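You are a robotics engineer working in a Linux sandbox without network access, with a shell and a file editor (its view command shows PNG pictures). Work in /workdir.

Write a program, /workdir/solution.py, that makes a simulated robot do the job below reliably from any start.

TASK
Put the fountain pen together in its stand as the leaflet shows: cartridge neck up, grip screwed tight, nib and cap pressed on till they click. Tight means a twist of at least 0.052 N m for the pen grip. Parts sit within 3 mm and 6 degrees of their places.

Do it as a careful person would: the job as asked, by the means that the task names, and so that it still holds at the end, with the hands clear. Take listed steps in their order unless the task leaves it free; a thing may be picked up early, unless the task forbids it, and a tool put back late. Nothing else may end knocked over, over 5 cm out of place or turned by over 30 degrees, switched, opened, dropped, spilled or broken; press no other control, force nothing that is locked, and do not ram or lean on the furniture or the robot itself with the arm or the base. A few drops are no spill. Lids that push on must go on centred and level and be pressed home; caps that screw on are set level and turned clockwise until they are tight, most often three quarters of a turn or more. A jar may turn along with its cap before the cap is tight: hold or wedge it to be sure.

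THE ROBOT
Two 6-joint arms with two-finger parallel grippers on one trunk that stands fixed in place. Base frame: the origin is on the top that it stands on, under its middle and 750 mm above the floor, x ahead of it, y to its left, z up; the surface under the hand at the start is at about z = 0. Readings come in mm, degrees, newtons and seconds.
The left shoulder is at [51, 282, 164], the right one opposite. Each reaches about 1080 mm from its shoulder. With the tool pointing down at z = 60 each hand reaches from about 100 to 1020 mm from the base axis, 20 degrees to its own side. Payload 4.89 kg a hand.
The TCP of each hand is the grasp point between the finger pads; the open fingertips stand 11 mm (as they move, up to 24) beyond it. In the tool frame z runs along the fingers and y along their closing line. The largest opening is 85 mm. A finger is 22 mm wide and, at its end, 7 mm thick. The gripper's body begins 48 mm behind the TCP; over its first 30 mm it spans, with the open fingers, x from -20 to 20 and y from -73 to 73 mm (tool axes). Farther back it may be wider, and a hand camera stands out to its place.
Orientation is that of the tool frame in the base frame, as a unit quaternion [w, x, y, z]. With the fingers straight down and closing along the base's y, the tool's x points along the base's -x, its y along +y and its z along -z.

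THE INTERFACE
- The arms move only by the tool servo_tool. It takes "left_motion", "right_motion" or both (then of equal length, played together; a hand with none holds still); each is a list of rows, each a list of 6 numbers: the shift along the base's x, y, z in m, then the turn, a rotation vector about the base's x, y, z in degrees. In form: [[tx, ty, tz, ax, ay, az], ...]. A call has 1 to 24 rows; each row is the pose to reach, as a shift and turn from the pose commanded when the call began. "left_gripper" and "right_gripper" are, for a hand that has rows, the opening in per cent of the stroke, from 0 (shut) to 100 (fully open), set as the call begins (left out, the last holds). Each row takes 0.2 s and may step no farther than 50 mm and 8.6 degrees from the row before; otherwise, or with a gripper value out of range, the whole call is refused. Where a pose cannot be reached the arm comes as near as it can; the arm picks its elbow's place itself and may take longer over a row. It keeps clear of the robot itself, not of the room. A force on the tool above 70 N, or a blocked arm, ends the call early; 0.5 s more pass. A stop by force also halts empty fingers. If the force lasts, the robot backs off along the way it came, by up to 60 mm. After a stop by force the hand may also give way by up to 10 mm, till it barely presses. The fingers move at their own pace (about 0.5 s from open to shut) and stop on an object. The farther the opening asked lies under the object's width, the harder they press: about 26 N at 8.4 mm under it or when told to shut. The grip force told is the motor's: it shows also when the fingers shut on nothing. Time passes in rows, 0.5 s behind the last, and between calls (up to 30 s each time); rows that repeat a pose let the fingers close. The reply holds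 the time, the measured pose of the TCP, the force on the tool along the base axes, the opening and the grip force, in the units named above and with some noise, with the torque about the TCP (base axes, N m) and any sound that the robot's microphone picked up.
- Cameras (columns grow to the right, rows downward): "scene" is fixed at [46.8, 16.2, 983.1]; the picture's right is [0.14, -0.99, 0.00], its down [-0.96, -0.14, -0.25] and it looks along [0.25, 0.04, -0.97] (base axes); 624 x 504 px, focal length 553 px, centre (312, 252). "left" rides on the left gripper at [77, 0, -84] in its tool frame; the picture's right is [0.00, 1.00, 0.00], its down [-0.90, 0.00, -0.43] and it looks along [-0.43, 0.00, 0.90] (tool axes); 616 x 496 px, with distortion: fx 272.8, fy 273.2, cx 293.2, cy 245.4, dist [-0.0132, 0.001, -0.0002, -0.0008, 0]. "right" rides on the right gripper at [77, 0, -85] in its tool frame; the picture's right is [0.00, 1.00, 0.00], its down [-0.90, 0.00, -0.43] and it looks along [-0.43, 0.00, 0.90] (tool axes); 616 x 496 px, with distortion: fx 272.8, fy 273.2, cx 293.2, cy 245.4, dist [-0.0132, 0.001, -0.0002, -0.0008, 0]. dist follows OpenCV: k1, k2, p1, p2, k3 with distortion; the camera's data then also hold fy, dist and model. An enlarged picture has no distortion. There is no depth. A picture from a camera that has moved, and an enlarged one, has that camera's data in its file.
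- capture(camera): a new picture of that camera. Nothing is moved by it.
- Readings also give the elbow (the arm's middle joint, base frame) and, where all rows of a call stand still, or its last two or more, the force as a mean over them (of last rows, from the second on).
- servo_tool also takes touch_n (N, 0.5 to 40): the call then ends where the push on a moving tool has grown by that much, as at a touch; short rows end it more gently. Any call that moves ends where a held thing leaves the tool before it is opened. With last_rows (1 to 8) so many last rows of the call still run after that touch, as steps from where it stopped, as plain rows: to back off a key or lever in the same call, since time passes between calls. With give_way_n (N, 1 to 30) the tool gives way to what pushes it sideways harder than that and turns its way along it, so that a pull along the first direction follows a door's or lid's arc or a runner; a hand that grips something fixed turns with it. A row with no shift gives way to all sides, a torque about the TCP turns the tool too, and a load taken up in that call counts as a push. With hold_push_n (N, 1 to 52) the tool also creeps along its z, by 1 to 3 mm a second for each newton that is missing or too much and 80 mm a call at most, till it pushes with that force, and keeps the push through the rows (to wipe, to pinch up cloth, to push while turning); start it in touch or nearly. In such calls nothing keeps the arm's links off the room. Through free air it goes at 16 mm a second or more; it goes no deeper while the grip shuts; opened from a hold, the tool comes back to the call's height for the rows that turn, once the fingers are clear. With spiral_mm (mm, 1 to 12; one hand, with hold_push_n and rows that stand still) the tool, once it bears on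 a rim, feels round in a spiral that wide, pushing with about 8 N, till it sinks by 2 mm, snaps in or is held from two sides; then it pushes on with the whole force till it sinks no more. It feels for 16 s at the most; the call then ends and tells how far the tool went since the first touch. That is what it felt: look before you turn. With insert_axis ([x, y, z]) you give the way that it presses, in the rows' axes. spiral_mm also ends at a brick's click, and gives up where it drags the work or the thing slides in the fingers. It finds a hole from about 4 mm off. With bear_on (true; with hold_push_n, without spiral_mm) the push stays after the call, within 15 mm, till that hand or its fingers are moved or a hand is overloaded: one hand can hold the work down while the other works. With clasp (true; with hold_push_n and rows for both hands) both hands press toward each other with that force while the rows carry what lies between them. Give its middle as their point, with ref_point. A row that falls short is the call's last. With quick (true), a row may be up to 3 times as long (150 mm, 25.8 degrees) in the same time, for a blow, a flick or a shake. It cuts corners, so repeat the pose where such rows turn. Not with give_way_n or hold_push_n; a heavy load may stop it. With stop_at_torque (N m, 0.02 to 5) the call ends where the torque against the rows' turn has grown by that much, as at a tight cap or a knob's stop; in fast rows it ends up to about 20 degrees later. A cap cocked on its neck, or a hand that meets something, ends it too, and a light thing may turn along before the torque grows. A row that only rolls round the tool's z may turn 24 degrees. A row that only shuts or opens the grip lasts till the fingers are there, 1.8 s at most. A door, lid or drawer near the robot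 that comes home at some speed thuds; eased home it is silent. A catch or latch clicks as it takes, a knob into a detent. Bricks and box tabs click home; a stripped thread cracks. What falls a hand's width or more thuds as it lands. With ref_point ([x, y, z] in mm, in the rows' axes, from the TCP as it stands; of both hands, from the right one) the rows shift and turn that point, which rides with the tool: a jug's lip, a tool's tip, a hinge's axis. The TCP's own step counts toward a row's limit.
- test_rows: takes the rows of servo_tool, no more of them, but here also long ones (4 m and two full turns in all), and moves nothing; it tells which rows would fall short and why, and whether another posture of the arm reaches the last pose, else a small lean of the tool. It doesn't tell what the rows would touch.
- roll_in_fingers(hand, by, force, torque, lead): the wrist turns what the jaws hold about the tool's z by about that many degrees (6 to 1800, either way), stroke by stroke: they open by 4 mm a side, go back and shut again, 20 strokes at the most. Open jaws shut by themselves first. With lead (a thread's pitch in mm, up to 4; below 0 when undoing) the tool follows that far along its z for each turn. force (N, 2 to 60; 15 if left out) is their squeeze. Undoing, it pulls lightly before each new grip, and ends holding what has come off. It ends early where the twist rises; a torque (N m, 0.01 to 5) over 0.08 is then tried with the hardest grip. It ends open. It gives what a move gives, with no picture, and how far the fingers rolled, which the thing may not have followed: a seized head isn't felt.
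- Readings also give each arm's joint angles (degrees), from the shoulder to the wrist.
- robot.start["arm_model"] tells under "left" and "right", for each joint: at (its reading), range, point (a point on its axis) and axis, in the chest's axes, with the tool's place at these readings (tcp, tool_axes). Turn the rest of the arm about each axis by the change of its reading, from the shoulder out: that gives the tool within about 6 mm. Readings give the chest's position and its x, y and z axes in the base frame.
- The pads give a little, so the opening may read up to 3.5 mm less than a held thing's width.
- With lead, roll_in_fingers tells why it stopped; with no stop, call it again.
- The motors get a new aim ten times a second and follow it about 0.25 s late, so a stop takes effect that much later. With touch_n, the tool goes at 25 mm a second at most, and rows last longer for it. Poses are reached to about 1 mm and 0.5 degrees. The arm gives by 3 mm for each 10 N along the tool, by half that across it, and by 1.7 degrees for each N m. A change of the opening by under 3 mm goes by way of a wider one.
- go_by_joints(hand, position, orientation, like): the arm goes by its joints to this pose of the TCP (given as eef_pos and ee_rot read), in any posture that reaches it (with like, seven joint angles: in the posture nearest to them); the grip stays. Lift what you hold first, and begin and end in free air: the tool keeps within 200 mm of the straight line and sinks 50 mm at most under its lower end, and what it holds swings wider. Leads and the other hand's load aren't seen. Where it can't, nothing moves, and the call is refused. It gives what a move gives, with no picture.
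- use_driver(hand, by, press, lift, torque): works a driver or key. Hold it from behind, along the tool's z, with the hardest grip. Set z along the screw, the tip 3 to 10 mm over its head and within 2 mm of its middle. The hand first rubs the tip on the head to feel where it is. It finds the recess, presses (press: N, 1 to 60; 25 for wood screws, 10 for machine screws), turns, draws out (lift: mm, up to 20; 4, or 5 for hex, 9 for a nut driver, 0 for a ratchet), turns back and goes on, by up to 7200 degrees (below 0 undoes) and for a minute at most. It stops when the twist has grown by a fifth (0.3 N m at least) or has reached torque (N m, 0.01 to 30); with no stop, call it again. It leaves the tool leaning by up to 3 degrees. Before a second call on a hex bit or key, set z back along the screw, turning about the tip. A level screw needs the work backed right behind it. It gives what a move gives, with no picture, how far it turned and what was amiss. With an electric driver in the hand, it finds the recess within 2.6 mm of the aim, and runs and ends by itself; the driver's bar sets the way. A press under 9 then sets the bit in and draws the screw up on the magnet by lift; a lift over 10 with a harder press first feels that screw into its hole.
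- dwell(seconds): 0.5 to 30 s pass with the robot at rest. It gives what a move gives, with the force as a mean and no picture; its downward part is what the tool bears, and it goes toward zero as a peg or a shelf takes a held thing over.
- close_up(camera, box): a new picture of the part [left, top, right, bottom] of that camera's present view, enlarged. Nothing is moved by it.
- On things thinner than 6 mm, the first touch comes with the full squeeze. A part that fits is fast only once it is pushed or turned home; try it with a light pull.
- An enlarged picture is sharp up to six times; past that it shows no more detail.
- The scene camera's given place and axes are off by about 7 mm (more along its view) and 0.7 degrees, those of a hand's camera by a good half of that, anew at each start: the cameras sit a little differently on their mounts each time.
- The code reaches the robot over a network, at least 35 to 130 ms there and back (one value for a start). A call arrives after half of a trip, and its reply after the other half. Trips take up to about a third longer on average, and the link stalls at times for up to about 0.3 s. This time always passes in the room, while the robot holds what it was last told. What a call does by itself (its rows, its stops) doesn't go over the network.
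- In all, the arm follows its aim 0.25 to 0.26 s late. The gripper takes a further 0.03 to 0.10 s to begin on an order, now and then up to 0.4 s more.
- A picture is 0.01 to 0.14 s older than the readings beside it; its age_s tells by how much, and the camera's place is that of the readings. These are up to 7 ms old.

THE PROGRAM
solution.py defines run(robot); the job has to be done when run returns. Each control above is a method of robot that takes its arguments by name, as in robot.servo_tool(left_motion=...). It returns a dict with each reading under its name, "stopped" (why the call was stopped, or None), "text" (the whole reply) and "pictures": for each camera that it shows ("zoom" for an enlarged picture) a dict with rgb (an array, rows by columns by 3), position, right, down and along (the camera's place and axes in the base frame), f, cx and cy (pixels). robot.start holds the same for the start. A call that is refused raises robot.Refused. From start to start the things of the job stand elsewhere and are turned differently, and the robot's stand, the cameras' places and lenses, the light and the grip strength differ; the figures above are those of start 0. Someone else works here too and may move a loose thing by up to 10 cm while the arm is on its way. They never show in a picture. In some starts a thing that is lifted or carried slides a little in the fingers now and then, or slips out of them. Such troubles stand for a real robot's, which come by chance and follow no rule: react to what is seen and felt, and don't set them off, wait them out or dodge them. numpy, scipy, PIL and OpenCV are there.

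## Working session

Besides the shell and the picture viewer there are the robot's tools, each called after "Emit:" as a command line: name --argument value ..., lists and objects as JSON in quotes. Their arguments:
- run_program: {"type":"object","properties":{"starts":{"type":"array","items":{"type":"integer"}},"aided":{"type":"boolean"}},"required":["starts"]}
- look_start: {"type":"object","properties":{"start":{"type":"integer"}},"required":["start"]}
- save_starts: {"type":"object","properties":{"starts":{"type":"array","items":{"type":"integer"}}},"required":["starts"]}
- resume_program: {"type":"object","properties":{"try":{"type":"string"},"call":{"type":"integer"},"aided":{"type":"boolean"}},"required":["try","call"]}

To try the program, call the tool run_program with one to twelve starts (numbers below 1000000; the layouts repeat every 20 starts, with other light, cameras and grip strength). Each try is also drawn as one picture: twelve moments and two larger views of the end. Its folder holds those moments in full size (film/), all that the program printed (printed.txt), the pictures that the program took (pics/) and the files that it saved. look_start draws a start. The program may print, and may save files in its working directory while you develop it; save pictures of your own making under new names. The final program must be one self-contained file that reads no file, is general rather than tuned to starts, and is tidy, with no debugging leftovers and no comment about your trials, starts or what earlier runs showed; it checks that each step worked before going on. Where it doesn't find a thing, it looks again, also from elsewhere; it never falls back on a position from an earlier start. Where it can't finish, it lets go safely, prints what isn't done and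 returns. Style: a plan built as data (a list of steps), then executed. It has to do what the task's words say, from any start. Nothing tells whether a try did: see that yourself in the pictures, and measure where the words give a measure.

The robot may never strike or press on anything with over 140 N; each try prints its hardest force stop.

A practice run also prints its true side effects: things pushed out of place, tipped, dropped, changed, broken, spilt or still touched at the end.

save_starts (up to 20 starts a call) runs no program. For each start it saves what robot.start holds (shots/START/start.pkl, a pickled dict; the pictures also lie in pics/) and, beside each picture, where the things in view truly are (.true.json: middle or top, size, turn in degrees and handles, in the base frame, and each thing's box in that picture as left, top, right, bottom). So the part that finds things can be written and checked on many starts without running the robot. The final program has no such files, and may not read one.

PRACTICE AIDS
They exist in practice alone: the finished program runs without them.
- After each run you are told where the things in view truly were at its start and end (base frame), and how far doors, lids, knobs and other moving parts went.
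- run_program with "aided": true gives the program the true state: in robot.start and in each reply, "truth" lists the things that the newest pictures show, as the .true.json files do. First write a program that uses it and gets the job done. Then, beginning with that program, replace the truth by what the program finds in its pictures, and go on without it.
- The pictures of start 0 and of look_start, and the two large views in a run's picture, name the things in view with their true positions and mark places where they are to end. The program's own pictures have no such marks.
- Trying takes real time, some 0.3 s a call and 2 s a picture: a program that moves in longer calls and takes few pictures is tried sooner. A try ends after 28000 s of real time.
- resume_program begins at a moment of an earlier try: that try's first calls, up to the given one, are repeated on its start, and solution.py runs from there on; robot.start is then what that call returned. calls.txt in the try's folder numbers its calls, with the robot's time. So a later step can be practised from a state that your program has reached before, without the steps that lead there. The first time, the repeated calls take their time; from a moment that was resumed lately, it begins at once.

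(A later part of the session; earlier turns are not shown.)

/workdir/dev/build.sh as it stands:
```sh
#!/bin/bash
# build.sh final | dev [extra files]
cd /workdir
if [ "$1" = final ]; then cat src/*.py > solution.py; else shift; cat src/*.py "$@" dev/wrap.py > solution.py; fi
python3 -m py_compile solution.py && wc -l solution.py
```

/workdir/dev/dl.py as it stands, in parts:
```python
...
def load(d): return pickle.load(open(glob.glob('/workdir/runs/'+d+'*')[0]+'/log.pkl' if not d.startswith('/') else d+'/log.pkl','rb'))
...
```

```bash
cd /workdir && cat src/75_looking.py
```

```text
# ---------------------------------------------------------------- looking

SURE = 0.55         # the support from which a fit counts as the thing itself
SURVEYS = (((300, 170, 380, -25), (300, 140, 330, 25.5), (300, -140, 330, 25.5)),   # x, y, z and lean of the tool
           ((300, 0, 420, -25), (230, 0, 360, 25.5), (330, 0, 400, 12)))


def spins(shape, reach):
    """The turns about its axis at which a shape is tried."""
    return around(0, reach, 4) if shape.hexagon or shape.lines else [0.0]


class Looker(Mover):
    """Keeps what is known of the table up to date with the hand cameras."""

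    def use(self, hand):
        self.switch_to(hand)
        if not self.arm.mount.calibrated:
            self.calibrate()

    def overview(self, x, y, z, lean):
        self.travel((np.array([x, y, z + 40 * bool(self.arm.hold)], float), turn([0, lean, 0]) @ pointing_down(0)))
        return Overview(self.arm.look(), np.vstack([arm.balls() for arm in self.arms.values()]
                                                   + [beads(*part) for part in TRUNK]))

    def survey(self):
        """Finds the leaflet, the stand, the rack and the loose parts, from more places if need be."""
        bench, overviews, missing = self.bench, [], "leaflet"
        self.rise()
        for stops in SURVEYS:
            for stop in stops:
                with contextlib.suppress(NoWay):
                    overviews.append(self.overview(*stop))
            leaflet = find_leaflet(overviews) if overviews else None
            if leaflet is None:
                continue
            bench.leaflet = leaflet
            table = [overview.without([bench.leaflet_hull()]) for overview in overviews]
            stand, rack = find_stand(table), find_rack(table, None if bench.rack is None else bench.rack[2])
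            if stand is None or rack is None:
                missing = "stand" if stand is None else "rack"
                continue
            if bench.stand is not None:
                stand[2] = bench.stand[2] + wrap(stand[2] - bench.stand[2], 60)
            bench.stand, bench.rack, bench.loose = stand, rack, {}
            if not self.arm.mount.calibrated:
                self.calibrate()
                bench.rack = rack if (again := find_rack(table, rack[2])) is None else again
            missing = self.find_parts(table)
            if not missing:
                bench.stale = False
                return
        raise Trouble(f"the {missing} is not to be seen")

    def find_parts(self, overviews):
        """Looks for the parts whose place is not known: closely at the dark spots on the table,
        then in the pen and in the rack.  Names a part that it has not found."""
        bench, hold = self.bench, self.arm.hold
        wanted = [part for part in PARTS if bench.pose_of(part) is None and not (hold and hold.part is part)]
        overviews = [overview.without(bench.hulls()) for overview in overviews]
        for spot in find_spots(overviews, (6, 14, 22, 30), 6):
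            if wanted and self.hover_near(spot):
                view = self.arm.look(np.r_[spot, 15], 45)
                fits = {part: self.fit_standing(view, part, *standing(0)([*spot, 0]), 14) for part in wanted}
                part = max(fits, key=lambda part: fits[part].support)
                if fits[part].support > SURE:
                    bench.loose[part] = fits[part].origin, fits[part].axes
                    wanted.remove(part)
        for part in wanted:
            if not self.find_in_pen(part) and not self.find_in_rack(part):
                return part.name
        return None

    def find_in_pen(self, part):
        bench = self.bench
        if len(bench.in_pen) == PARTS.index(part):
            bench.in_pen[part] = 0.0, 0.0
            if self.hover_near(bench.stand) and self.height_in_pen(part) is not None:
                return True
            bench.forget(part)
        return False

    def find_in_rack(self, part):
        bench = self.bench
        bench.racked.append(part)
        if self.hover_near(bench.slot_of(part)[0]) and self.see(part, 6):
            return True
        bench.forget(part)
        return False

    def calibrate(self):
        """Looks at the stand from several sides and heights, and fits the camera's mount to its outline."""
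        arm, bench, views = self.arm, self.bench, []
        rolls = np.arange(-160, 161, 10.0)
        for share, ahead, rise in ((0.5, 0, 60), (0.0, 45, 0), (0.25, 40, 110), (0.75, 20, 0), (1.0, 45, 110)):
            centre = np.tile(np.r_[bench.stand[:2], bench.highest() + 45 + rise], (len(rolls), 1))
            axes = tool_axes(arm.hand, centre, np.tile(-UP, (len(rolls), 1)), rolls)
            tcp = centre - ahead * axes[..., 0]
            free = np.flatnonzero(self.room(arm.hand, tcp, axes, 30) > 15)
            if len(free):
                choice = free[round(share * (len(free) - 1))]
                with contextlib.suppress(NoWay):
                    self.travel((tcp[choice], axes[choice]), opening=30)
                    views.append(arm.look(np.r_[bench.stand[:2], STAND_TOP], 62))
        if len(views) < 3:
            raise Trouble(f"the {arm.hand} camera cannot be brought over the stand")
        arm.mount.error = np.zeros(6)
        arm.mount.offset = np.mean([v.given_place - v.pose[0] - v.pose[1] @ CAMERA_PLACE for v in views], axis=0)
        fit = refine(views, STAND, standing(0), bench.stand, (8, 8, 5), bench.covers(),
                     reaches=(40, 20, 10, 5, 3, 2), calibrate=True)
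        if fit.support < 0.85:
            arm.mount.error = np.zeros(6)
            raise Missed("the stand's outline is not where it was seen before")
        bench.stand, arm.mount.calibrated = fit.values, True

    def covers(self, part=None):
        """The bodies that may hide this part, or the stand, from the camera."""
        hold = self.arm.hold
        held = [body(hold.part.shape.contains, *hold.pose(*self.arm.pose))] if hold and hold.part is not part else []
        return self.bench.covers(part) + held

    def see_stand(self):
        """Checks from where the hand is that the stand has not been moved, and takes its exact place."""
        bench, view = self.bench, self.arm.look(np.r_[self.bench.stand[:2], STAND_TOP], 62)
        fit = refine([view], STAND, standing(0), bench.stand, (4, 4, 4), self.covers(), reaches=(16, 8, 3, 2))
        if fit.support < 0.8:
            x, y, yaw = bench.stand
            rough = search(view, STAND, standing(0), (around(x, 5, 0.5), around(y, 5, 0.5), around(yaw, 30, 2)), self.covers())
            fit = max(fit, refine([view], STAND, standing(0), rough, (4, 4, 4), self.covers()), key=lambda f: f.support)
        if fit.support < SURE:
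            raise Missed("the stand is not where it was")
        bench.stand = fit.values

    def fit_standing(self, view, part, origin, axes, reach):
        """Finds a part within reach of this pose, at the same height; it may lean a little in a hole."""
        shape, covers = part.shape, self.covers(part)
        placement = near(origin, axes, shape.length, view.given_axes[:, 0])
        places = around(0, reach, 2.4 / view.pixels_per_mm(origin))
        rough = search(view, shape, placement, (places, places, [0], [0], [0], [0]), covers)
        rough = search(view, shape, placement, (
            around(rough[0], 0.6, 0.3), around(rough[1], 0.6, 0.3), [0], around(0, 3, 1) if origin[2] > 1 else [0],
            [0], spins(shape, 28)), covers)
        return refine([view], shape, placement, rough, (2, 2, 0.01, 0.5, 0.2, 5), covers)

    def see(self, part, reach):
        """The pose of a standing part, if it is within reach of where it was."""
        origin, axes = self.bench.pose_of(part)
        view = self.arm.look(origin + 0.6 * part.shape.length * UP, 32 + reach)
        fit = self.fit_standing(view, part, origin, axes, reach)
        _dbg("see", part.name, np.round(fit.values, 1), round(fit.support, 2))
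        return (fit.origin, fit.axes) if fit.support > SURE else None

    def see_mouth(self, part):
        """The middle of the opening that this part goes into or over."""
        self.see_stand()
        if part is BARREL:
            return self.bench.stand[:2]
        base = GRIP if part in (NIB, CAP) else BARREL
        if (pose := self.see(base, 3)) is None:
            raise Missed(f"the {base.name} is not to be seen in the stand")
        return (pose[0] + base.shape.length * pose[1][:, 2])[:2]

    def height_in_pen(self, part):
        """How far over its seat a part stands on the stand's axis, or None if it is not seen there."""
        self.see_stand()
        bench, shape, covers = self.bench, part.shape, self.covers(part)
        spin = bench.in_pen[part][0]
        origin, axes = standing(part.seat_z)(bench.stand + [0, 0, spin])
        view = self.arm.look(origin + 0.7 * shape.length * UP, 36)
        placement = near(origin, axes, 0, view.given_axes[:, 0])
        rough = search(view, shape, placement, (
            [0], around(0, 1.5, 0.25), np.arange(-4, 12, 0.3), [0], [0], spins(shape, 28)), covers)
        fit = refine([view], shape, placement, rough, (0.1, 1, 2, 0.5, 0.2, 5), covers)
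        _dbg("height", part.name, np.round(fit.values, 1), round(fit.support, 2))
        if fit.support < SURE:
            return None
        bench.in_pen[part] = spin, fit.values[2]
        return fit.values[2]

    def see_hold(self, carried):
        """Measures how the part sits in the fingers.  They may have turned it as they shut;
        once it has been carried, it may also have slid or tipped in them."""
        arm, part = self.arm, self.arm.hold.part
        shape, covers, (origin, axes) = part.shape, self.covers(part), arm.hold.pose(*arm.pose)
        view = arm.look(origin + 0.55 * shape.length * axes[:, 2], 16 + 0.2 * shape.length)
        placement = near(origin, axes, (arm.tcp + 14 * arm.axes[:, 2] - origin) @ axes[:, 2], arm.axes[:, 1])
        rough = search(view, shape, placement, (
            [0], around(0, 1, 0.25), np.arange(-10, 2, 0.4), [0], around(0, 6, 0.5), [0]) if carried else (
            around(0, 1.5, 0.25), around(0, 1.5, 0.25), [0], [0], [0], [0]), covers)
        rough = search(view, shape, placement, (
            *(around(x, 0.2, 0.2) for x in rough[:2]), *([x] for x in rough[2:5]), spins(shape, 32)), covers)
        slid = abs(rough[2]) > 1.4
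        same, changed = (
            refine([view], shape, placement, start, (1, 1, slide, 0.7, 1 if carried else 0.1, 4), covers, (12, 6, 3, 2))
            for start, slide in ((np.zeros(6), 0.02), (rough * [1, 1, slid, 1, 1, 1], 2 if slid else 0.02)))
        _dbg("hold", part.name, np.round(same.values, 1), round(same.support, 2), np.round(changed.values, 1), round(changed.support, 2))
        fit = changed if changed.support > same.support + 0.03 else same
        arm.hold = Hold.of(part, (fit.origin, fit.axes), *arm.pose)
```

```bash
cd /workdir && cat src/80_job.py; cat dev/rep.py dev/show.py dev/sub.py
```

```text
# ---------------------------------------------------------------- the job

TIGHT = 0.052       # N m; the least twist that counts as tight
SET_OVER = {BARREL: 0.5, CARTRIDGE: 0.0, GRIP: 3.0, NIB: 3.0, CAP: 3.0}    # how far over its seat a part is set


class Job(Looker):
    def __init__(self, robot):
        super().__init__(robot)
        self.setbacks = Counter()   # how often an arm has failed to take a part

    # ---- taking a part and letting it go

    def grasps(self, part, origin, axes):
        """The ways to hold a standing part from above, with how much each is to be avoided."""
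        if part.shape.hexagon:
            turns = np.arange(30, 390, 60)
        else:
            turns = np.add.outer([90, 270], around(0, 30, 15) if part is CAP else np.arange(-90, 90, 10)).ravel()
        for by, higher in itertools.product(turns, (0, 5) if part is GRIP else (0,)):
            tcp = origin + (part.hold + higher) * axes[:, 2]
            hidden_front = abs(wrap(by - 90)) / 30 + abs(wrap(by - 90, 180)) / 15 if part.shape.lines else 0
            yield Hold.of(part, (origin, axes), tcp, pointing_down(bearing(axes[:, 0]) + by)), higher / 2 + hidden_front

    def seats(self, hand, hold):
        """The tool's poses with the held part in its seat, turned each way that fits, and their clearance."""
        part = hold.part
        turns = np.arange(0, 360, 15.0 if part in (CARTRIDGE, GRIP) else 60.0)
        tcp, axes = hold.tool_for(*standing(self.goal(hold))(self.bench.stand + np.outer(turns, [0, 0, 1])))
        gaps = [self.room(hand, tcp + z * UP, axes, part.width + SPREAD, PARTS) for z in (-3, 50, 100)]
        return turns, tcp, axes, np.minimum.reduce(gaps)

    @staticmethod
    def goal(hold):
        """The height to which a part's foot is lowered; for the cartridge, the fingers stay over the barrel."""
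        part = hold.part
        if part is not CARTRIDGE:
            return part.seat_z + SET_OVER[part]
        return max(part.seat_z, part.entry_z + 2.5 + TIP - np.linalg.norm(hold.foot))

    def choose_grasp(self, part, origin, axes, hands=HANDS):
        """The arm and the hold that leave the most room, at the part and if possible at its seat."""
        holds, costs = zip(*self.grasps(part, origin, axes))
        tcp, tools = map(np.array, zip(*[hold.tool_for(origin, axes) for hold in holds]))
        without, options = PARTS if part in self.bench.in_pen else [part], []
        for hand in hands:
            gaps = np.minimum.reduce([self.room(hand, tcp + z * UP, tools, part.width + SPREAD, without)
                                      for z in (0, 20, 45, 90)])
            at_seat = self.seats(hand, holds[0])[-1].max()
            scores = (np.minimum(gaps, 12) + (min(at_seat, 15) if at_seat > ROOM else -40) - np.array(costs)
                      - abs(roll_of(hand, tcp, tools)) / 80 + 6 * (hand == self.arm.hand) - 8 * self.setbacks[hand, part])
            options += [(score, hand, hold) for score, gap, hold in zip(scores, gaps, holds) if gap > ROOM]
        if not options:
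            raise Missed(f"there is no room to take hold of the {part.name}")
        return max(options, key=lambda option: option[0])[1:]

    def take(self, part):
        """Grips a standing part from above."""
        bench = self.bench
        hand, hold = self.choose_grasp(part, *bench.pose_of(part))
        self.setbacks[hand, part] += 1
        self.use(hand)
        arm = self.arm
        self.travel(self.over(*hold.tool_for(*bench.pose_of(part))), part.width + SPREAD)
        if part in bench.in_pen:
            self.height_in_pen(part)
        if (pose := self.see(part, 9)) is None:
            bench.forget(part)
            raise Missed(f"the {part.name} is not where it was")
        bench.note(part, pose)
        hold = self.choose_grasp(part, *pose, hands=[hand])[1]
        tcp, axes = hold.tool_for(*pose)
        self.travel((np.r_[tcp[:2], arm.tcp[2]], axes))
        arm.follow([(tcp + (part.shape.length - part.hold + TIP + 6) * UP, axes)], step=20.0)
        if arm.shift(tcp - arm.tcp, step=5.0, touch_n=6):
            raise Missed("the fingers met something on their way down")
        if (pose := self.see(part, 4)) is None:
            raise Missed(f"the {part.name} is not between the fingers")
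        arm.settle(hold.tool_for(*pose)[0])
        self.close_on(part, pose)
        self.setbacks[hand, part] -= 1

    def close_on(self, part, pose):
        arm = self.arm
        arm.play([[0.0] * 6] * 5, opening=0)
        if abs(arm.opening - part.width) > 2.2:
            raise Missed(f"the fingers shut to {arm.opening:.1f} mm, which is not the {part.name}'s width")
        arm.hold = Hold.of(part, pose, *arm.pose)

    def fetch(self, part):
        self.take(part)
        self.see_hold(carried=False)
        self.bench.forget(part)
        self.rise()

    def let_go(self):
        arm = self.arm
        arm.hold = None
        arm.set_opening(min(arm.opening + SPREAD, 40))
        self.rise()

    def set_down(self):
        """Stands the held part on a free place of the table that both arms can reach."""
        arm, bench, hold = self.arm, self.bench, self.arm.hold
        spots = grid(np.arange(130, 400, 20.0), np.arange(-240, 241, 20.0), [0.0])
        free = np.minimum.reduce([obstacle(spots + 15 * UP) for obstacle in bench.obstacles()])
        spots = spots[np.argsort(np.linalg.norm(spots - [240, 0, 0], axis=1) / 10 - np.minimum(free, 60))[:24]]
        places = np.array([[x, y, yaw] for x, y, _ in spots for yaw in range(0, 360, 20)])
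        tcp, axes = hold.tool_for(*standing(0)(places))
        gaps = np.minimum.reduce([self.room(arm.hand, tcp + z * UP, axes, hold.part.width + SPREAD) for z in (0, 45, 110)])
        best = np.argmax(np.minimum(gaps, 12) - np.arange(len(gaps)) / 200 - abs(roll_of(arm.hand, tcp, axes)) / 200)
        if gaps[best] < ROOM:
            raise Trouble(f"there is no room to set the {hold.part.name} down")
        self.travel(self.over(tcp[best], axes[best]))
        self.see_hold(carried=True)
        arm.follow([arm.hold.tool_for(*standing(12)(places[best]))], step=12.0)
        arm.shift(-15 * UP, step=1.0, touch_n=2)
        bench.loose[hold.part] = standing(0)([*arm.foot[:2], places[best, 2]])
        self.let_go()

    # ---- the steps

    def put_in(self, part):
        """Fetches a part and lowers it into the stand or onto the pen."""
        bench = self.bench
        if part in bench.in_pen:
            return
        if self.arm.hold is None:
            self.fetch(part)
        arm = self.arm
        turns, tcp, axes, gaps = self.seats(arm.hand, arm.hold)
        if gaps.max() < ROOM:
            self.set_down()
            raise Trouble(f"the {arm.hand} arm has no room at the stand")
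        best = np.argmax(np.minimum(gaps, 14) - abs(roll_of(arm.hand, tcp, axes)) / 60
                         + 8 * (gaps > 4) * (NIB in bench.in_pen and turns == bench.in_pen[NIB][0]))
        mouth = bench.mouth()
        self.travel(self.over(tcp[best] + (mouth + 34 - self.goal(arm.hold)) * UP, axes[best]))
        centre = self.see_mouth(part)
        self.see_hold(carried=True)
        arm.follow([arm.hold.tool_for(*standing(mouth + 9)([*centre, bench.stand[2] + turns[best]]))], step=12.0)
        self.link.clicked = False
        self.feel_in(centre, mouth)
        self.see_stand()
        bench.in_pen[part] = turns[best], 0.0

    def feel_in(self, centre, mouth):
        """Lowers the held part to its goal.  Where it meets a rim, it is lifted and set down again
        a little to the side, in a widening pattern."""
        arm, part, goal = self.arm, self.arm.hold.part, self.goal(self.arm.hold)
        for gain, z in zip((1, 0.5, 0.35), np.linspace(mouth + 6, max(part.entry_z + 2.5, goal), 3)):
            arm.shift(np.r_[gain * (centre - arm.foot[:2]), min(z - arm.foot[2], -1)], step=3.0, touch_n=4)
        aim = centre
        for tap in range(30):
            for _ in range(5):
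                left = arm.foot[2] - goal
                if left < 1 or arm.shift(-min(left, 24) * UP, step=1.0, touch_n=8 if part is BARREL else 3):
                    break
            _dbg("tap", part.name, tap, np.round(arm.foot[2], 1), np.round(np.r_[arm.foot[:2] - centre, 0] @ arm.axes, 2)[:2])
            if (left := arm.foot[2] - goal) < 2:
                return
            last, aim = aim, centre + 0.3 * np.sqrt(tap) * heading(137.5 * tap)[:2]
            aside = 0.35 * (last - arm.foot[:2]) + aim - last
            arm.play([[0, 0, 0.002, 0, 0, 0], [*map(float, aside / 1000), 0.0025, 0, 0, 0]])
        raise Trouble(f"the {part.name} stopped {left:.0f} mm short of its place")

    def hold_in_pen(self, part):
        """Takes hold of a part on the pen again, if it has been let go."""
        if self.arm.hold is None:
            self.take(part)

    def leave(self, part):
        """Lets go of a part in the pen and checks by sight that it is in its seat."""
        bench = self.bench
        if self.arm.hold:
            self.let_go()
        elif not self.hover_near(bench.stand):
            raise Trouble("the camera cannot be brought over the stand")
        height = self.height_in_pen(part)
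        if height is None and self.hover_near(bench.stand, bearing(self.arm.axes[:, 1])):
            height = self.height_in_pen(part)
        if height is None:
            bench.forget(part)
            raise Missed(f"the {part.name} is not to be seen in its place")
        if height > 4:
            pose = bench.pose_of(part)
            bench.forget(part)
            bench.loose[part] = pose
            raise Trouble(f"the {part.name} stands {height:.0f} mm too high")

    def stroke(self):
        """The wrist's rolls between which the hand can turn freely over the pen, in clockwise order."""
        arm, rolls = self.arm, np.arange(160, -161, -5.0)
        tcp = np.tile(arm.tcp, (len(rolls), 1))
        axes = tool_axes(arm.hand, tcp, np.tile(-UP, (len(rolls), 1)), rolls)
        if turn_between(axes[0], axes[1])[2] > 0:
            rolls, axes = rolls[::-1], axes[::-1]
        free = self.gaps(arm.hand, tcp, axes, GRIP.width + 12, PARTS) > ROOM
        first = last = int(np.argmin(abs(rolls - arm.wrist_roll)))
        while first > 0 and free[first - 1]:
            first -= 1
        while last < len(rolls) - 1 and free[last + 1]:
            last += 1
        return rolls[first], rolls[last]

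    def screw_tight(self, part):
        """Turns the grip clockwise, stroke by stroke, until the measured twist says that it is tight."""
        self.hold_in_pen(part)
        arm, (begin, end) = self.arm, self.stroke()
        _dbg("screw", begin, end)
        if abs(end - begin) < 60:
            self.setbacks[arm.hand, part] += 3
            raise Trouble(f"the {arm.hand} hand has no room to turn the {part.name}")
        sense, turned = np.sign(end - begin), 0.0
        place, axes = np.r_[arm.foot[:2], part.seat_z + 2], arm.hold.pose(*arm.pose)[1]
        tcp = place + part.hold * UP
        while turned < 1800:
            if (end - arm.wrist_roll) * sense < 40:
                arm.hold = None
                arm.set_opening(part.width + 12)
                arm.follow([(tcp, tool_axes(arm.hand, tcp, -UP, begin))])
                arm.settle(tcp)
                self.close_on(part, (place, axes))
            before, step = arm.wrist_roll, 10 if turned < 800 else 4
            stopped = arm.roll(min((end - before) * sense - 20, 165, 24 * step), step, hold_push_n=4, stop_at_torque=0.07)
            turned += (arm.wrist_roll - before) * sense
            _dbg("turned", round(turned), np.round(arm.tcp, 1), arm.reading("contact_force"), arm.reading("wrist_torque")[2], stopped and stopped[:60])
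            if (stopped or arm.twist(2) > 0.7 * TIGHT) and self.tighten():
                return
        raise Trouble(f"the {part.name} does not get tight")

    def tighten(self):
        """Turns on in small steps to the thread's end, bearing down so that the stand stays put;
        tells whether the twist that it took is enough."""
        arm, twists = self.arm, []
        while len(twists) < 3 or len(twists) < 9 and np.mean(twists[-2:]) < 2 * TIGHT:
            arm.roll(2, 1, hold_push_n=5)
            twists.append(arm.twist(3))
            _dbg("twist", round(twists[-1], 3), round(arm.wrist_roll, 1), arm.tcp[2], arm.reading("contact_force"))
        if np.mean(twists[-3:]) < 1.3 * TIGHT:
            return False
        arm.roll(-7, 2)     # the barrel goes back to the middle of its play in the stand
        arm.shift(UP)
        return True

    def press_home(self, part):
        """Pushes the part down in small steps until it has clicked and bears on its seat."""
        self.hold_in_pen(part)
        arm, link, push = self.arm, self.link, 0.0
        for _ in range(20):
            arm.play([[0, 0, -0.001, 0, 0, 0]] * 3)
            push = arm.reading("contact_force")[2]
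            _dbg("press", round(arm.foot[2], 1), arm.reading("contact_force"), link.clicked)
            if push > (7 if link.clicked else 20) or arm.foot[2] < part.seat_z - 5:
                break
        arm.shift(max(0.3 * push, 0.5) * UP)
        if not link.clicked:
            raise Trouble(f"the {part.name} did not click under a push of {push:.0f} N")

    def withdraw(self):
        self.rise()
        self.travel(swung_out(self.arm.hand, *PARKING[0]))

    # ---- when a step has not worked

    def recover(self):
        """Gets the hand free and, if something was missed, looks over the table again."""
        bench, hold = self.bench, self.arm.hold
        if hold is None or hold.part in bench.in_pen:
            self.let_go()
        self.rise()
        if bench.stale or any(bench.pose_of(part) is None and not (hold and hold.part is part) for part in PARTS):
            self.link.call("dwell", seconds=2)
            self.survey()

    def give_up(self):
        """Sets down what is held and takes the hand away."""
        for action in (self.set_down, self.let_go, self.withdraw):
            hold = self.arm.hold
            if action != self.set_down or hold and hold.part not in self.bench.in_pen:
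                with contextlib.suppress(Trouble):
                    action()


@dataclass(frozen=True)
class Step:
    what: str
    action: object
    parts: tuple = ()


PLAN = [
    Step("lift the hands and swing the left arm aside", Job.clear_the_view),
    Step("find the stand, the rack and the parts", Job.survey),
    Step("stand the barrel in the stand", Job.put_in, (BARREL,)),
    Step("let go of the barrel and check it", Job.leave, (BARREL,)),
    Step("put the cartridge into the barrel, neck up", Job.put_in, (CARTRIDGE,)),
    Step("let go of the cartridge and check it", Job.leave, (CARTRIDGE,)),
    Step("set the grip on the barrel", Job.put_in, (GRIP,)),
    Step("screw the grip tight", Job.screw_tight, (GRIP,)),
    Step("let go of the grip and check it", Job.leave, (GRIP,)),
    Step("set the nib into the grip", Job.put_in, (NIB,)),
    Step("press the nib on till it clicks", Job.press_home, (NIB,)),
    Step("let go of the nib and check it", Job.leave, (NIB,)),
    Step("set the cap over the nib", Job.put_in, (CAP,)),
    Step("press the cap on till it clicks", Job.press_home, (CAP,)),
    Step("let go of the cap and check it", Job.leave, (CAP,)),
    Step("take the hands clear", Job.withdraw),
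]
PATIENCE = 6        # how many troubles one part may give before the job is left unfinished


def run(robot):
    job, troubles, index, troubled = Job(robot), Counter(), 0, False
    _DEV["arms"] = job.arms
    while index < len(PLAN):
        step = PLAN[index]
        _NOTE[0] = step.what
        try:
            if troubled and step.parts:
                job.recover()
            step.action(job, *step.parts)
            index, troubled = index + 1, False
        except Trouble as trouble:
            print(f"Trying to {step.what}: {trouble}.")
            _dbg("TROUBLE", trouble)
            job.bench.stale |= isinstance(trouble, Missed)
            troubles[step.parts] += 1
            if troubles[step.parts] > PATIENCE:
                job.give_up()
                print("Not done: " + "; ".join(step.what for step in PLAN[index:-1]) + ".")
                return
            troubled = True
            if step.parts:
                index = next(k for k, other in enumerate(PLAN) if other.parts == step.parts)
    print("The pen is put together.")
# rep.py RUNPREFIX : one line a try on troubles and on weak fits
exec(open('/workdir/dev/dl.py').read())
from collections import defaultdict
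for d in sorted(glob.glob('/workdir/runs/'+sys.argv[1]+'*'),key=lambda s:int(s.split('start')[-1])):
    L=load(d); out=[]; last={}; sup=defaultdict(lambda:1); ref={}
    for e in L:
        for f in e.get('fits',[]):
            k=f['name'][:4]+('H' if 'see_hold' in e['stack'] else ''); sup[k]=min(sup[k],f['support'])
        T=truth(e) if 'pic' in e else {}
        for n,t in T.items():
            if n in('stand','rack','leaflet') or (n=='grip' and t['foot_top_z'][0]<1):
                if n in last and level_distance(last[n],t['centre'])>4: out.append(f"#{e['n']} {n} moved {np.subtract(t['centre'],last[n])[:2]}")
                last[n]=t['centre']
        if 'see_hold' in e['stack'] and T and e.get('fits'):
            n=e['fits'][0]['name']; h=e['kw']['camera']; tcp,R=np.array(e['pose'][h][0]),q2R(e['pose'][h][1])
            if n in T:
                x=np.r_[(np.array(T[n]['centre'])-tcp)@R,T[n]['tilt'],T[n]['yaw']-bearing(-R[:,0])]
                if 'fetch' in e['stack']: ref[n]=x
                elif n in ref:
                    dx=x-ref[n]; dx[4]=wrap(dx[4])
                    if abs(dx[:3]).max()>1.8 or abs(dx[3])>1 or abs(dx[4])>4: out.append(f"#{e['n']} {n} slid {np.round(dx,1)}")
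        if e['rep'].get('stopped') and 'force on the tool changed' not in e['rep']['stopped'] and 'torque grew' not in e['rep']['stopped']: out.append(f"#{e['n']} {e['rep']['stopped'][:110]}")
    dbg=open(d+'/dbg.txt').read().split('\n') if os.path.exists(d+'/dbg.txt') else []
    taps={l.split()[3][:4]:int(l.split()[4]) for l in dbg if ' tap ' in l and l.split()[4]!='0'}
    print(d.split('start')[-1],{h for h in HANDS if any(e['kw'].get('camera')==h for e in L)},'taps',taps,'weak',{k:round(v,2) for k,v in sup.items() if v<.65},*out)
# show.py RUN n1 n2 ... | RUN a-b  [k=scale] [c=cols] [raw]
exec(open('/workdir/dev/dl.py').read())
L=load(sys.argv[1]); k=0.6; c=4; ns=[]; raw=False; crop=None
for a in sys.argv[2:]:
    if a.startswith('k='): k=float(a[2:])
    elif a.startswith('c='): c=int(a[2:])
    elif a=='raw': raw=True
    elif a=='crop': crop=1
    elif '-' in a: x,y=map(int,a.split('-')); ns+=range(x,y+1)
    else: ns.append(int(a))
ims=[];lab=[]
for e in L:
    if e['n'] in ns and 'pic' in e:
        im=(255*(rgb(e)/255.)**.7).astype(np.uint8); t=f"{e['n']} {e['stack'][-5] if len(e['stack'])>5 else ''}"
        for f in e.get('fits',[])[-2:]:
            t+=f" {f['name'][:4]} {f['support']:.2f}"
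            if not raw:
                for p in f['px']: cv2.circle(im,(int(p[0]*16),int(p[1]*16)),int(12/min(k,1)),(255,0,0),-1,cv2.LINE_AA,4)
        ims.append(im[:,130:-130] if crop else im); lab.append(t)
sheet(ims,min(c,len(ims)),k,gamma=1,labels=lab)
def sub(f,*pairs):
    f='/workdir/'+f; s=open(f).read()
    for a,b in pairs:
        assert a in s,(f,a); s=s.replace(a,b)
    open(f,'w').write(s)
```

```bash
cd /workdir && dev/build.sh dev
```

```text
1648 solution.py
```

Emit:
run_program --starts '[8,3,4,9,13,15,16,17,18,30,31,32]' --aided true

```text
start 8: the program ran to its end; ended at 422 s after 277 calls; force stops 0; side effects: none; picture: runs/020_start8/film.png
truly, at the start (base frame, mm): pen stand middle [76.0, 219.0, 15.0], turned -81.0 degrees; pen barrel middle [131.0, 114.0, 38.0], turned -90.0 degrees; ink cartridge middle [131.0, -21.0, 41.0], turned -90.0 degrees; pen nib middle [130.0, -66.0, 28.0], turned -90.0 degrees; pen cap middle [130.0, 24.0, 51.0], turned -90.0 degrees; fountain pen leaflet middle [377.0, 320.0, 133.0], turned -96.0 degrees
truly, at the end (base frame, mm): pen stand middle [77.0, 219.0, 15.0], turned -82.0 degrees; pen barrel middle [77.0, 219.0, 38.0], turned -82.0 degrees; pen grip middle [77.0, 219.0, 83.0], turned 119.0 degrees; pen cap middle [76.0, 218.0, 106.0], turned -22.0 degrees
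The pen is put together.

start 3: the program ran to its end; ended at 417 s after 258 calls; force stops 0; side effects: none; picture: runs/020_start3/film.png
truly, at the start (base frame, mm): pen stand middle [333.0, 172.0, 15.0], turned 126.0 degrees; pen barrel middle [262.0, 1.0, 38.0], turned -85.0 degrees; ink cartridge middle [274.0, -133.0, 41.0], turned -85.0 degrees; pen grip middle [226.0, -85.0, 19.0], turned 126.0 degrees; pen nib middle [278.0, -178.0, 28.0], turned -85.0 degrees; pen cap middle [269.0, -89.0, 51.0], turned -85.0 degrees; fountain pen leaflet middle [550.0, 252.0, 133.0], turned -88.0 degrees; pen parts rack middle [270.0, -88.0, 17.0], turned -85.0 degrees
truly, at the end (base frame, mm): pen stand middle [333.0, 172.0, 15.0], turned 125.0 degrees; pen barrel middle [333.0, 172.0, 38.0], turned -115.0 degrees; pen grip middle [333.0, 172.0, 83.0], turned 140.0 degrees; pen cap middle [332.0, 172.0, 106.0], turned -55.0 degrees
The pen is put together.

start 4: the program ran to its end; ended at 483 s after 295 calls; force stops 0; side effects: none; picture: runs/020_start4/film.png
truly, at the start (base frame, mm): pen stand middle [275.0, 204.0, 15.0], turned -28.0 degrees; pen barrel middle [240.0, -45.0, 38.0], turned -101.0 degrees; ink cartridge middle [214.0, -178.0, 41.0], turned -101.0 degrees; pen grip middle [167.0, 135.0, 19.0], turned 16.0 degrees; pen cap middle [221.0, -134.0, 51.0], turned -101.0 degrees; fountain pen leaflet middle [509.0, 163.0, 133.0], turned -91.0 degrees
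truly, at the end (base frame, mm): pen stand middle [275.0, 204.0, 15.0], turned -29.0 degrees; pen barrel middle [275.0, 205.0, 38.0], turned -88.0 degrees; pen grip middle [275.0, 205.0, 83.0], turned 5.0 degrees; pen cap middle [275.0, 205.0, 106.0], turned -112.0 degrees; fountain pen leaflet middle [509.0, 163.0, 133.0], turned -91.0 degrees
The pen is put together.

start 9: the program ran to its end; ended at 436 s after 262 calls; force stops 0; side effects: none; picture: runs/020_start9/film.png
truly, at the start (base frame, mm): pen stand middle [49.0, 192.0, 15.0], turned 87.0 degrees; pen barrel middle [191.0, -1.0, 38.0], turned -99.0 degrees; pen grip middle [255.0, -151.0, 19.0], turned -27.0 degrees; pen cap middle [175.0, -90.0, 51.0], turned -99.0 degrees; fountain pen leaflet middle [397.0, 263.0, 133.0], turned -88.0 degrees; pen parts rack middle [176.0, -90.0, 17.0], turned -99.0 degrees
truly, at the end (base frame, mm): pen stand middle [49.0, 193.0, 15.0], turned 86.0 degrees; pen barrel middle [50.0, 193.0, 38.0], turned -93.0 degrees; pen grip middle [50.0, 193.0, 83.0], turned 34.0 degrees; pen cap middle [49.0, 192.0, 106.0], turned -34.0 degrees
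The pen is put together.

start 13: the program ran to its end; ended at 448 s after 275 calls; force stops 0; side effects: none; picture: runs/020_start13/film.png
truly, at the start (base frame, mm): pen stand middle [107.0, 207.0, 15.0], turned -163.0 degrees; pen barrel middle [183.0, 7.0, 38.0], turned -89.0 degrees; ink cartridge middle [186.0, -128.0, 41.0], turned -89.0 degrees; pen cap middle [184.0, -83.0, 51.0], turned -89.0 degrees; fountain pen leaflet middle [426.0, 265.0, 133.0], turned -97.0 degrees; pen parts rack middle [185.0, -83.0, 17.0], turned -89.0 degrees
truly, at the end (base frame, mm): pen stand middle [107.0, 206.0, 15.0], turned -164.0 degrees; pen barrel middle [107.0, 206.0, 38.0], turned -103.0 degrees; pen grip middle [107.0, 206.0, 83.0], turned -51.0 degrees; pen cap middle [108.0, 205.0, 106.0], turned 16.0 degrees
The pen is put together.

start 15: the program ran to its end; ended at 466 s after 296 calls; force stops 0; side effects: none; picture: runs/020_start15/film.png
truly, at the start (base frame, mm): pen stand middle [138.0, 122.0, 15.0], turned -68.0 degrees; pen barrel middle [118.0, 2.0, 38.0], turned -90.0 degrees; pen cap middle [118.0, -88.0, 51.0], turned -90.0 degrees; fountain pen leaflet middle [357.0, 211.0, 133.0], turned -98.0 degrees; pen parts rack middle [119.0, -88.0, 17.0], turned -90.0 degrees
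truly, at the end (base frame, mm): pen stand middle [139.0, 123.0, 15.0], turned -69.0 degrees; pen barrel middle [139.0, 123.0, 38.0], turned 171.0 degrees; pen grip middle [139.0, 123.0, 83.0], turned 37.0 degrees; pen cap middle [138.0, 123.0, 106.0], turned -106.0 degrees; fountain pen leaflet middle [357.0, 211.0, 133.0], turned -98.0 degrees
Trying to set the nib into the grip: there is no room to take hold of the nib.
The pen is put together.

start 16: the program ran to its end; ended at 453 s after 278 calls; force stops 0; side effects: none; picture: runs/020_start16/film.png
truly, at the start (base frame, mm): pen stand middle [174.0, 163.0, 15.0], turned -21.0 degrees; pen barrel middle [141.0, -40.0, 38.0], turned -85.0 degrees; pen grip middle [216.0, -163.0, 19.0], turned -170.0 degrees; pen cap middle [148.0, -130.0, 51.0], turned -85.0 degrees; fountain pen leaflet middle [388.0, 157.0, 133.0], turned -90.0 degrees; pen parts rack middle [149.0, -130.0, 17.0], turned -85.0 degrees
truly, at the end (base frame, mm): pen stand middle [174.0, 163.0, 15.0], turned -21.0 degrees; pen barrel middle [174.0, 163.0, 38.0], turned -82.0 degrees; pen grip middle [173.0, 163.0, 83.0], turned -123.0 degrees; pen cap middle [173.0, 164.0, 106.0], turned -141.0 degrees; fountain pen leaflet middle [388.0, 157.0, 133.0], turned -90.0 degrees
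The pen is put together.

start 17: the program ran to its end; ended at 440 s after 275 calls; force stops 0; side effects: none; picture: runs/020_start17/film.png
truly, at the start (base frame, mm): pen stand middle [160.0, 80.0, 15.0], turned 113.0 degrees; pen barrel middle [106.0, -48.0, 38.0], turned -85.0 degrees; ink cartridge middle [119.0, -182.0, 41.0], turned -85.0 degrees; pen nib middle [123.0, -227.0, 28.0], turned -85.0 degrees; pen cap middle [113.0, -137.0, 51.0], turned -85.0 degrees; fountain pen leaflet middle [400.0, 207.0, 133.0], turned -86.0 degrees
truly, at the end (base frame, mm): pen stand middle [160.0, 80.0, 15.0], turned 112.0 degrees; pen barrel middle [160.0, 80.0, 38.0], turned -129.0 degrees; pen grip middle [160.0, 80.0, 83.0], turned -73.0 degrees; pen cap middle [160.0, 81.0, 106.0], turned -128.0 degrees; fountain pen leaflet middle [400.0, 207.0, 133.0], turned -86.0 degrees
The pen is put together.

start 18: the program ran to its end; ended at 446 s after 272 calls; force stops 0; side effects: none; picture: runs/020_start18/film.png
truly, at the start (base frame, mm): pen stand middle [131.0, 249.0, 15.0], turned 10.0 degrees; pen barrel middle [176.0, 63.0, 38.0], turned -90.0 degrees; pen grip middle [236.0, -31.0, 19.0], turned -15.0 degrees; pen cap middle [175.0, -27.0, 51.0], turned -90.0 degrees; fountain pen leaflet middle [421.0, 267.0, 133.0], turned -79.0 degrees; pen parts rack middle [176.0, -27.0, 17.0], turned -90.0 degrees
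truly, at the end (base frame, mm): pen stand middle [132.0, 250.0, 15.0], turned 9.0 degrees; pen barrel middle [132.0, 250.0, 38.0], turned -51.0 degrees; pen grip middle [132.0, 250.0, 83.0], turned 38.0 degrees; pen cap middle [132.0, 249.0, 106.0], turned 9.0 degrees
The pen is put together.

start 30: the program ran to its end; ended at 459 s after 301 calls; force stops 0; side effects: none; picture: runs/020_start30/film.png
truly, at the start (base frame, mm): pen stand middle [176.0, 194.0, 15.0], turned -153.0 degrees; pen barrel middle [237.0, -49.0, 38.0], turned -87.0 degrees; ink cartridge middle [245.0, -184.0, 41.0], turned -87.0 degrees; pen grip middle [315.0, -95.0, 19.0], turned 41.0 degrees; pen nib middle [247.0, -228.0, 28.0], turned -87.0 degrees; pen cap middle [241.0, -139.0, 51.0], turned -87.0 degrees; fountain pen leaflet middle [464.0, 227.0, 133.0], turned -84.0 degrees
truly, at the end (base frame, mm): pen stand middle [176.0, 193.0, 15.0], turned -154.0 degrees; pen barrel middle [176.0, 193.0, 38.0], turned -94.0 degrees; pen grip middle [176.0, 193.0, 83.0], turned 82.0 degrees; pen cap middle [176.0, 193.0, 106.0], turned -34.0 degrees
The pen is put together.

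start 31: the program ran to its end; ended at 494 s after 302 calls; force stops 0; side effects: none; picture: runs/020_start31/film.png
truly, at the start (base frame, mm): pen stand middle [108.0, 105.0, 15.0], turned 102.0 degrees; pen barrel middle [168.0, -92.0, 38.0], turned -87.0 degrees; ink cartridge middle [174.0, -227.0, 41.0], turned -87.0 degrees; pen grip middle [256.0, -298.0, 19.0], turned -48.0 degrees; pen cap middle [171.0, -182.0, 51.0], turned -87.0 degrees; fountain pen leaflet middle [459.0, 105.0, 133.0], turned -88.0 degrees; pen parts rack middle [172.0, -182.0, 17.0], turned -87.0 degrees
truly, at the end (base frame, mm): pen stand middle [108.0, 104.0, 15.0], turned 101.0 degrees; pen barrel middle [108.0, 104.0, 38.0], turned -79.0 degrees; pen grip middle [108.0, 104.0, 83.0], turned -49.0 degrees; pen cap middle [107.0, 105.0, 106.0], turned -138.0 degrees; fountain pen leaflet middle [459.0, 105.0, 133.0], turned -88.0 degrees
The pen is put together.

start 32: the program ran to its end; ended at 484 s after 289 calls; force stops 0; side effects: none; picture: runs/020_start32/film.png
truly, at the start (base frame, mm): pen stand middle [172.0, 223.0, 15.0], turned 154.0 degrees; pen barrel middle [204.0, -37.0, 38.0], turned -96.0 degrees; pen grip middle [111.0, -229.0, 19.0], turned 43.0 degrees; pen cap middle [193.0, -126.0, 51.0], turned -96.0 degrees; fountain pen leaflet middle [405.0, 164.0, 133.0], turned -90.0 degrees
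truly, at the end (base frame, mm): pen stand middle [172.0, 222.0, 15.0], turned 153.0 degrees; pen barrel middle [172.0, 223.0, 38.0], turned -86.0 degrees; pen grip middle [172.0, 222.0, 83.0], turned 131.0 degrees; pen cap middle [171.0, 222.0, 106.0], turned -87.0 degrees; fountain pen leaflet middle [405.0, 164.0, 133.0], turned -90.0 degrees
The pen is put together.
```

```bash
cd /workdir && python3 dev/rep.py 020 2>&1 | tail -20; ls runs/020_start8
```

```text
3 {'right'} taps {'cap': 1} weak {}
4 {'right', 'left'} taps {'grip': 1, 'cap': 1} weak {'nibH': 0.6}
8 {'right'} taps {'cap': 5} weak {'nib': 0.61, 'nibH': 0.63}
9 {'right'} taps {} weak {'nibH': 0.56} #208 nib slid [-0.1  0.2 -0.2  0.  22.8]
13 {'right'} taps {'barr': 2, 'cap': 3} weak {'nibH': 0.53}
15 {'right', 'left'} taps {'cap': 3} weak {'nibH': 0.56}
16 {'right', 'left'} taps {} weak {}
17 {'right', 'left'} taps {} weak {'cart': 0.62, 'nibH': 0.57} #221 nib slid [ 0.6  0.5 -0.4 -1.  22.4]
18 {'right'} taps {'cap': 1} weak {}
30 {'right'} taps {} weak {}
31 {'right', 'left'} taps {'cap': 6} weak {'nib': 0.63, 'nibH': 0.6}
32 {'right', 'left'} taps {} weak {} #230 nib slid [-0.3  0.2 -0.4 -2.   0.6]
calls.txt
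dbg.txt
film
film.png
log.pkl
pics
printed.txt
solution.py
```

View /workdir/runs/020_start8/film.png

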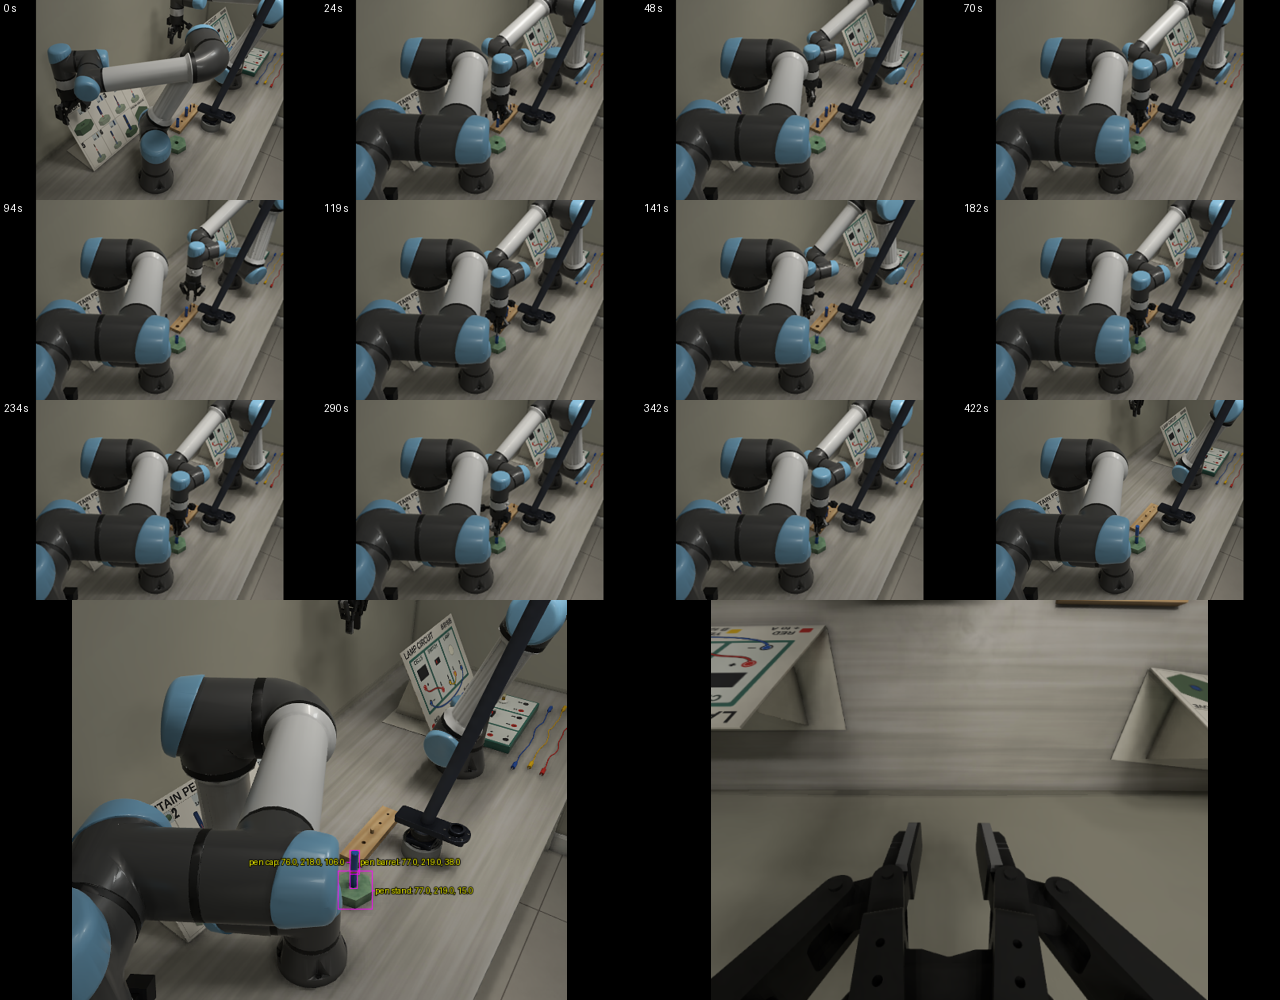

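```bash
cd /workdir && ls shots | tr '\n' ' '; python3 - <<'E'
import json,glob,collections
D=collections.defaultdict(dict)
for f in glob.glob('shots/*/pics/*.true.json'):
    s=int(f.split('/')[1]); j=json.load(open(f))
    for t in (j if isinstance(j,list) else j.get('things',j)):
        D[s][t['name']]=t
names=collections.Counter(n for s in D for n in D[s]); print(names)
print(list(D[0].values())[0])
E
cat dev/dl.py; cat runs/020_start15/dbg.txt | grep -n -B6 -A6 TROUBLE
```

```text
0 1 10 11 12 13 14 15 16 17 18 19 2 3 4 5 6 7 8 9 Counter({'pen stand': 20, 'pen barrel': 20, 'pen cap': 20, 'fountain pen leaflet': 20, 'pen parts rack': 16, 'pen grip': 15, 'ink cartridge': 14, 'pen nib': 10})
{'name': 'pen stand', 'centre': [245.0, 182.0, 15.0], 'size': [84.0, 97.0, 30.0], 'yaw': -38.0, 'tilt': 0, 'foot_top_z': [0.0, 30.0]}
import pickle,glob,sys,os
for _f in sorted(glob.glob('/workdir/src/*.py')): exec(compile(open(_f).read(),_f,'exec'))
from PIL import Image
def load(d): return pickle.load(open(glob.glob('/workdir/runs/'+d+'*')[0]+'/log.pkl' if not d.startswith('/') else d+'/log.pkl','rb'))
def rgb(e): return cv2.imdecode(np.frombuffer(e['pic']['png'],np.uint8),1)
def q2R(q): return Rotation.from_quat([q[1],q[2],q[3],q[0]]).as_matrix()
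def view(e,mount=None):
    pic=dict(e['pic']); pic['rgb']=rgb(e); c=e['kw']['camera']
    if mount is None: mount=Mount(*e['mount']) if 'mount' in e else Mount()
    pose=(np.array(e['pose'][c][0]),q2R(e['pose'][c][1])) if c in HANDS else None
    return View(pic,mount,pose)
def truth(e): return {t['name'].split()[-1]:t for t in e['rep'].get('truth',[])}
def sheet(ims,cols,k=1.0,out='/workdir/pics/a.png',gamma=0.75,labels=None):
    o=[]
    h=max(i.shape[0] for i in ims); w=max(i.shape[1] for i in ims)
    for n,a in enumerate(ims):
        b=np.zeros((h,w,3),np.uint8); b[:a.shape[0],:a.shape[1]]=a
        b=cv2.resize(b,None,fx=k,fy=k,interpolation=cv2.INTER_AREA); b=(255*(b/255.)**gamma).astype(np.uint8)
        if labels: cv2.putText(b,str(labels[n]),(3,13),0,.45,(255,255,0),1)
        o.append(b)
    o+=[o[0]*0]*(-len(o)%cols)
    Image.fromarray(np.vstack([np.hstack(o[j:j+cols]) for j in range(0,len(o),cols)])).save(out)
def overlay(v,shape,origin,axes,covers=(),im=None,col=(255,0,0)):
    im=(255*(v.rgb/255.)**.7).astype(np.uint8) if im is None else im
    _,px,_=visible_contour(v,shape,origin,axes,covers)
    for p in px: cv2.circle(im,(int(p[0]*16),int(p[1]*16)),20,col,-1,cv2.LINE_AA,4)
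    return im
def recal(L,hand='right'):
    E=[e for e in L if 'pic' in e and 'calibrate' in e['stack'] and e['kw']['camera']==hand][-5:]; M=Mount(E[0]['mount'][0].copy(),E[0]['mount'][1]); f=E[0]['fits'][-1]
    refine([view(e,M) for e in E],STAND,standing(0),[*f['origin'][:2],bearing(f['axes'][:,0])],(8,8,5),reaches=(5,3,2),calibrate=True); return M
33-#169 t280 twist 0.09 110.6 107.4 [-1.2 -1.5  4.6]
34-#173 t284 twist 0.097 108.6 107.3 [ 0.2 -1.2  4.4]
35-#177 t288 twist 0.097 106.7 107.4 [ 0.1 -0.7  3.9]
36-#181 t292 twist 0.117 104.7 107.3 [ 0.  -0.5  5.4]
37-#187 t297 height grip [-0.  -0.   0.3  0.1 -0.   0. ] 0.91
38-#190 t305 see nib [-0.3 -0.   0.   0.1 -0.   0.3] 0.87
39:#190 t305 TROUBLE there is no room to take hold of the nib
40-#217 t365 see nib [-0.2 -0.8 -0.   0.1 -0.  -2.4] 0.87
41-#221 t370 see nib [-0.1 -0.2 -0.  -0.  -0.   3.7] 0.75
42-#224 t373 hold nib [ 0.1  0.  -0.  -0.1 -0.   1.4] 0.69 [ 0.2  0.  -0.   0.1 -0.  -2.1] 0.68
43-#229 t381 see grip [-0.2 -0.1 -0.  -0.   0.   3.7] 0.86
44-#230 t381 hold nib [ 0.3 -0.2 -0.  -0.2 -0.8  0. ] 0.61 [  0.2  -0.3  -0.   -0.1  -1.1 -10.4] 0.56
45-#235 t389 tap nib 0 92.7 [0.3  0.94]
```

```bash
cd /workdir && ls runs/020_start8/film; python3 - <<'E'
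from PIL import Image
import glob
ims=[Image.open(d+'/film.png').crop((72,600,568,1000)).resize((397,320)) for d in sorted(glob.glob('runs/020_*'),key=lambda s:int(s.split('start')[-1]))]
W=Image.new('RGB',(397*4,320*3))
for i,m in enumerate(ims): W.paste(m,(397*(i%4),320*(i//4)))
W.save('pics/a.png')
E
```

```text
00_0s.png
01_24s.png
02_48s.png
03_70s.png
04_94s.png
05_119s.png
06_141s.png
07_182s.png
08_234s.png
09_290s.png
10_342s.png
11_422s.png
```

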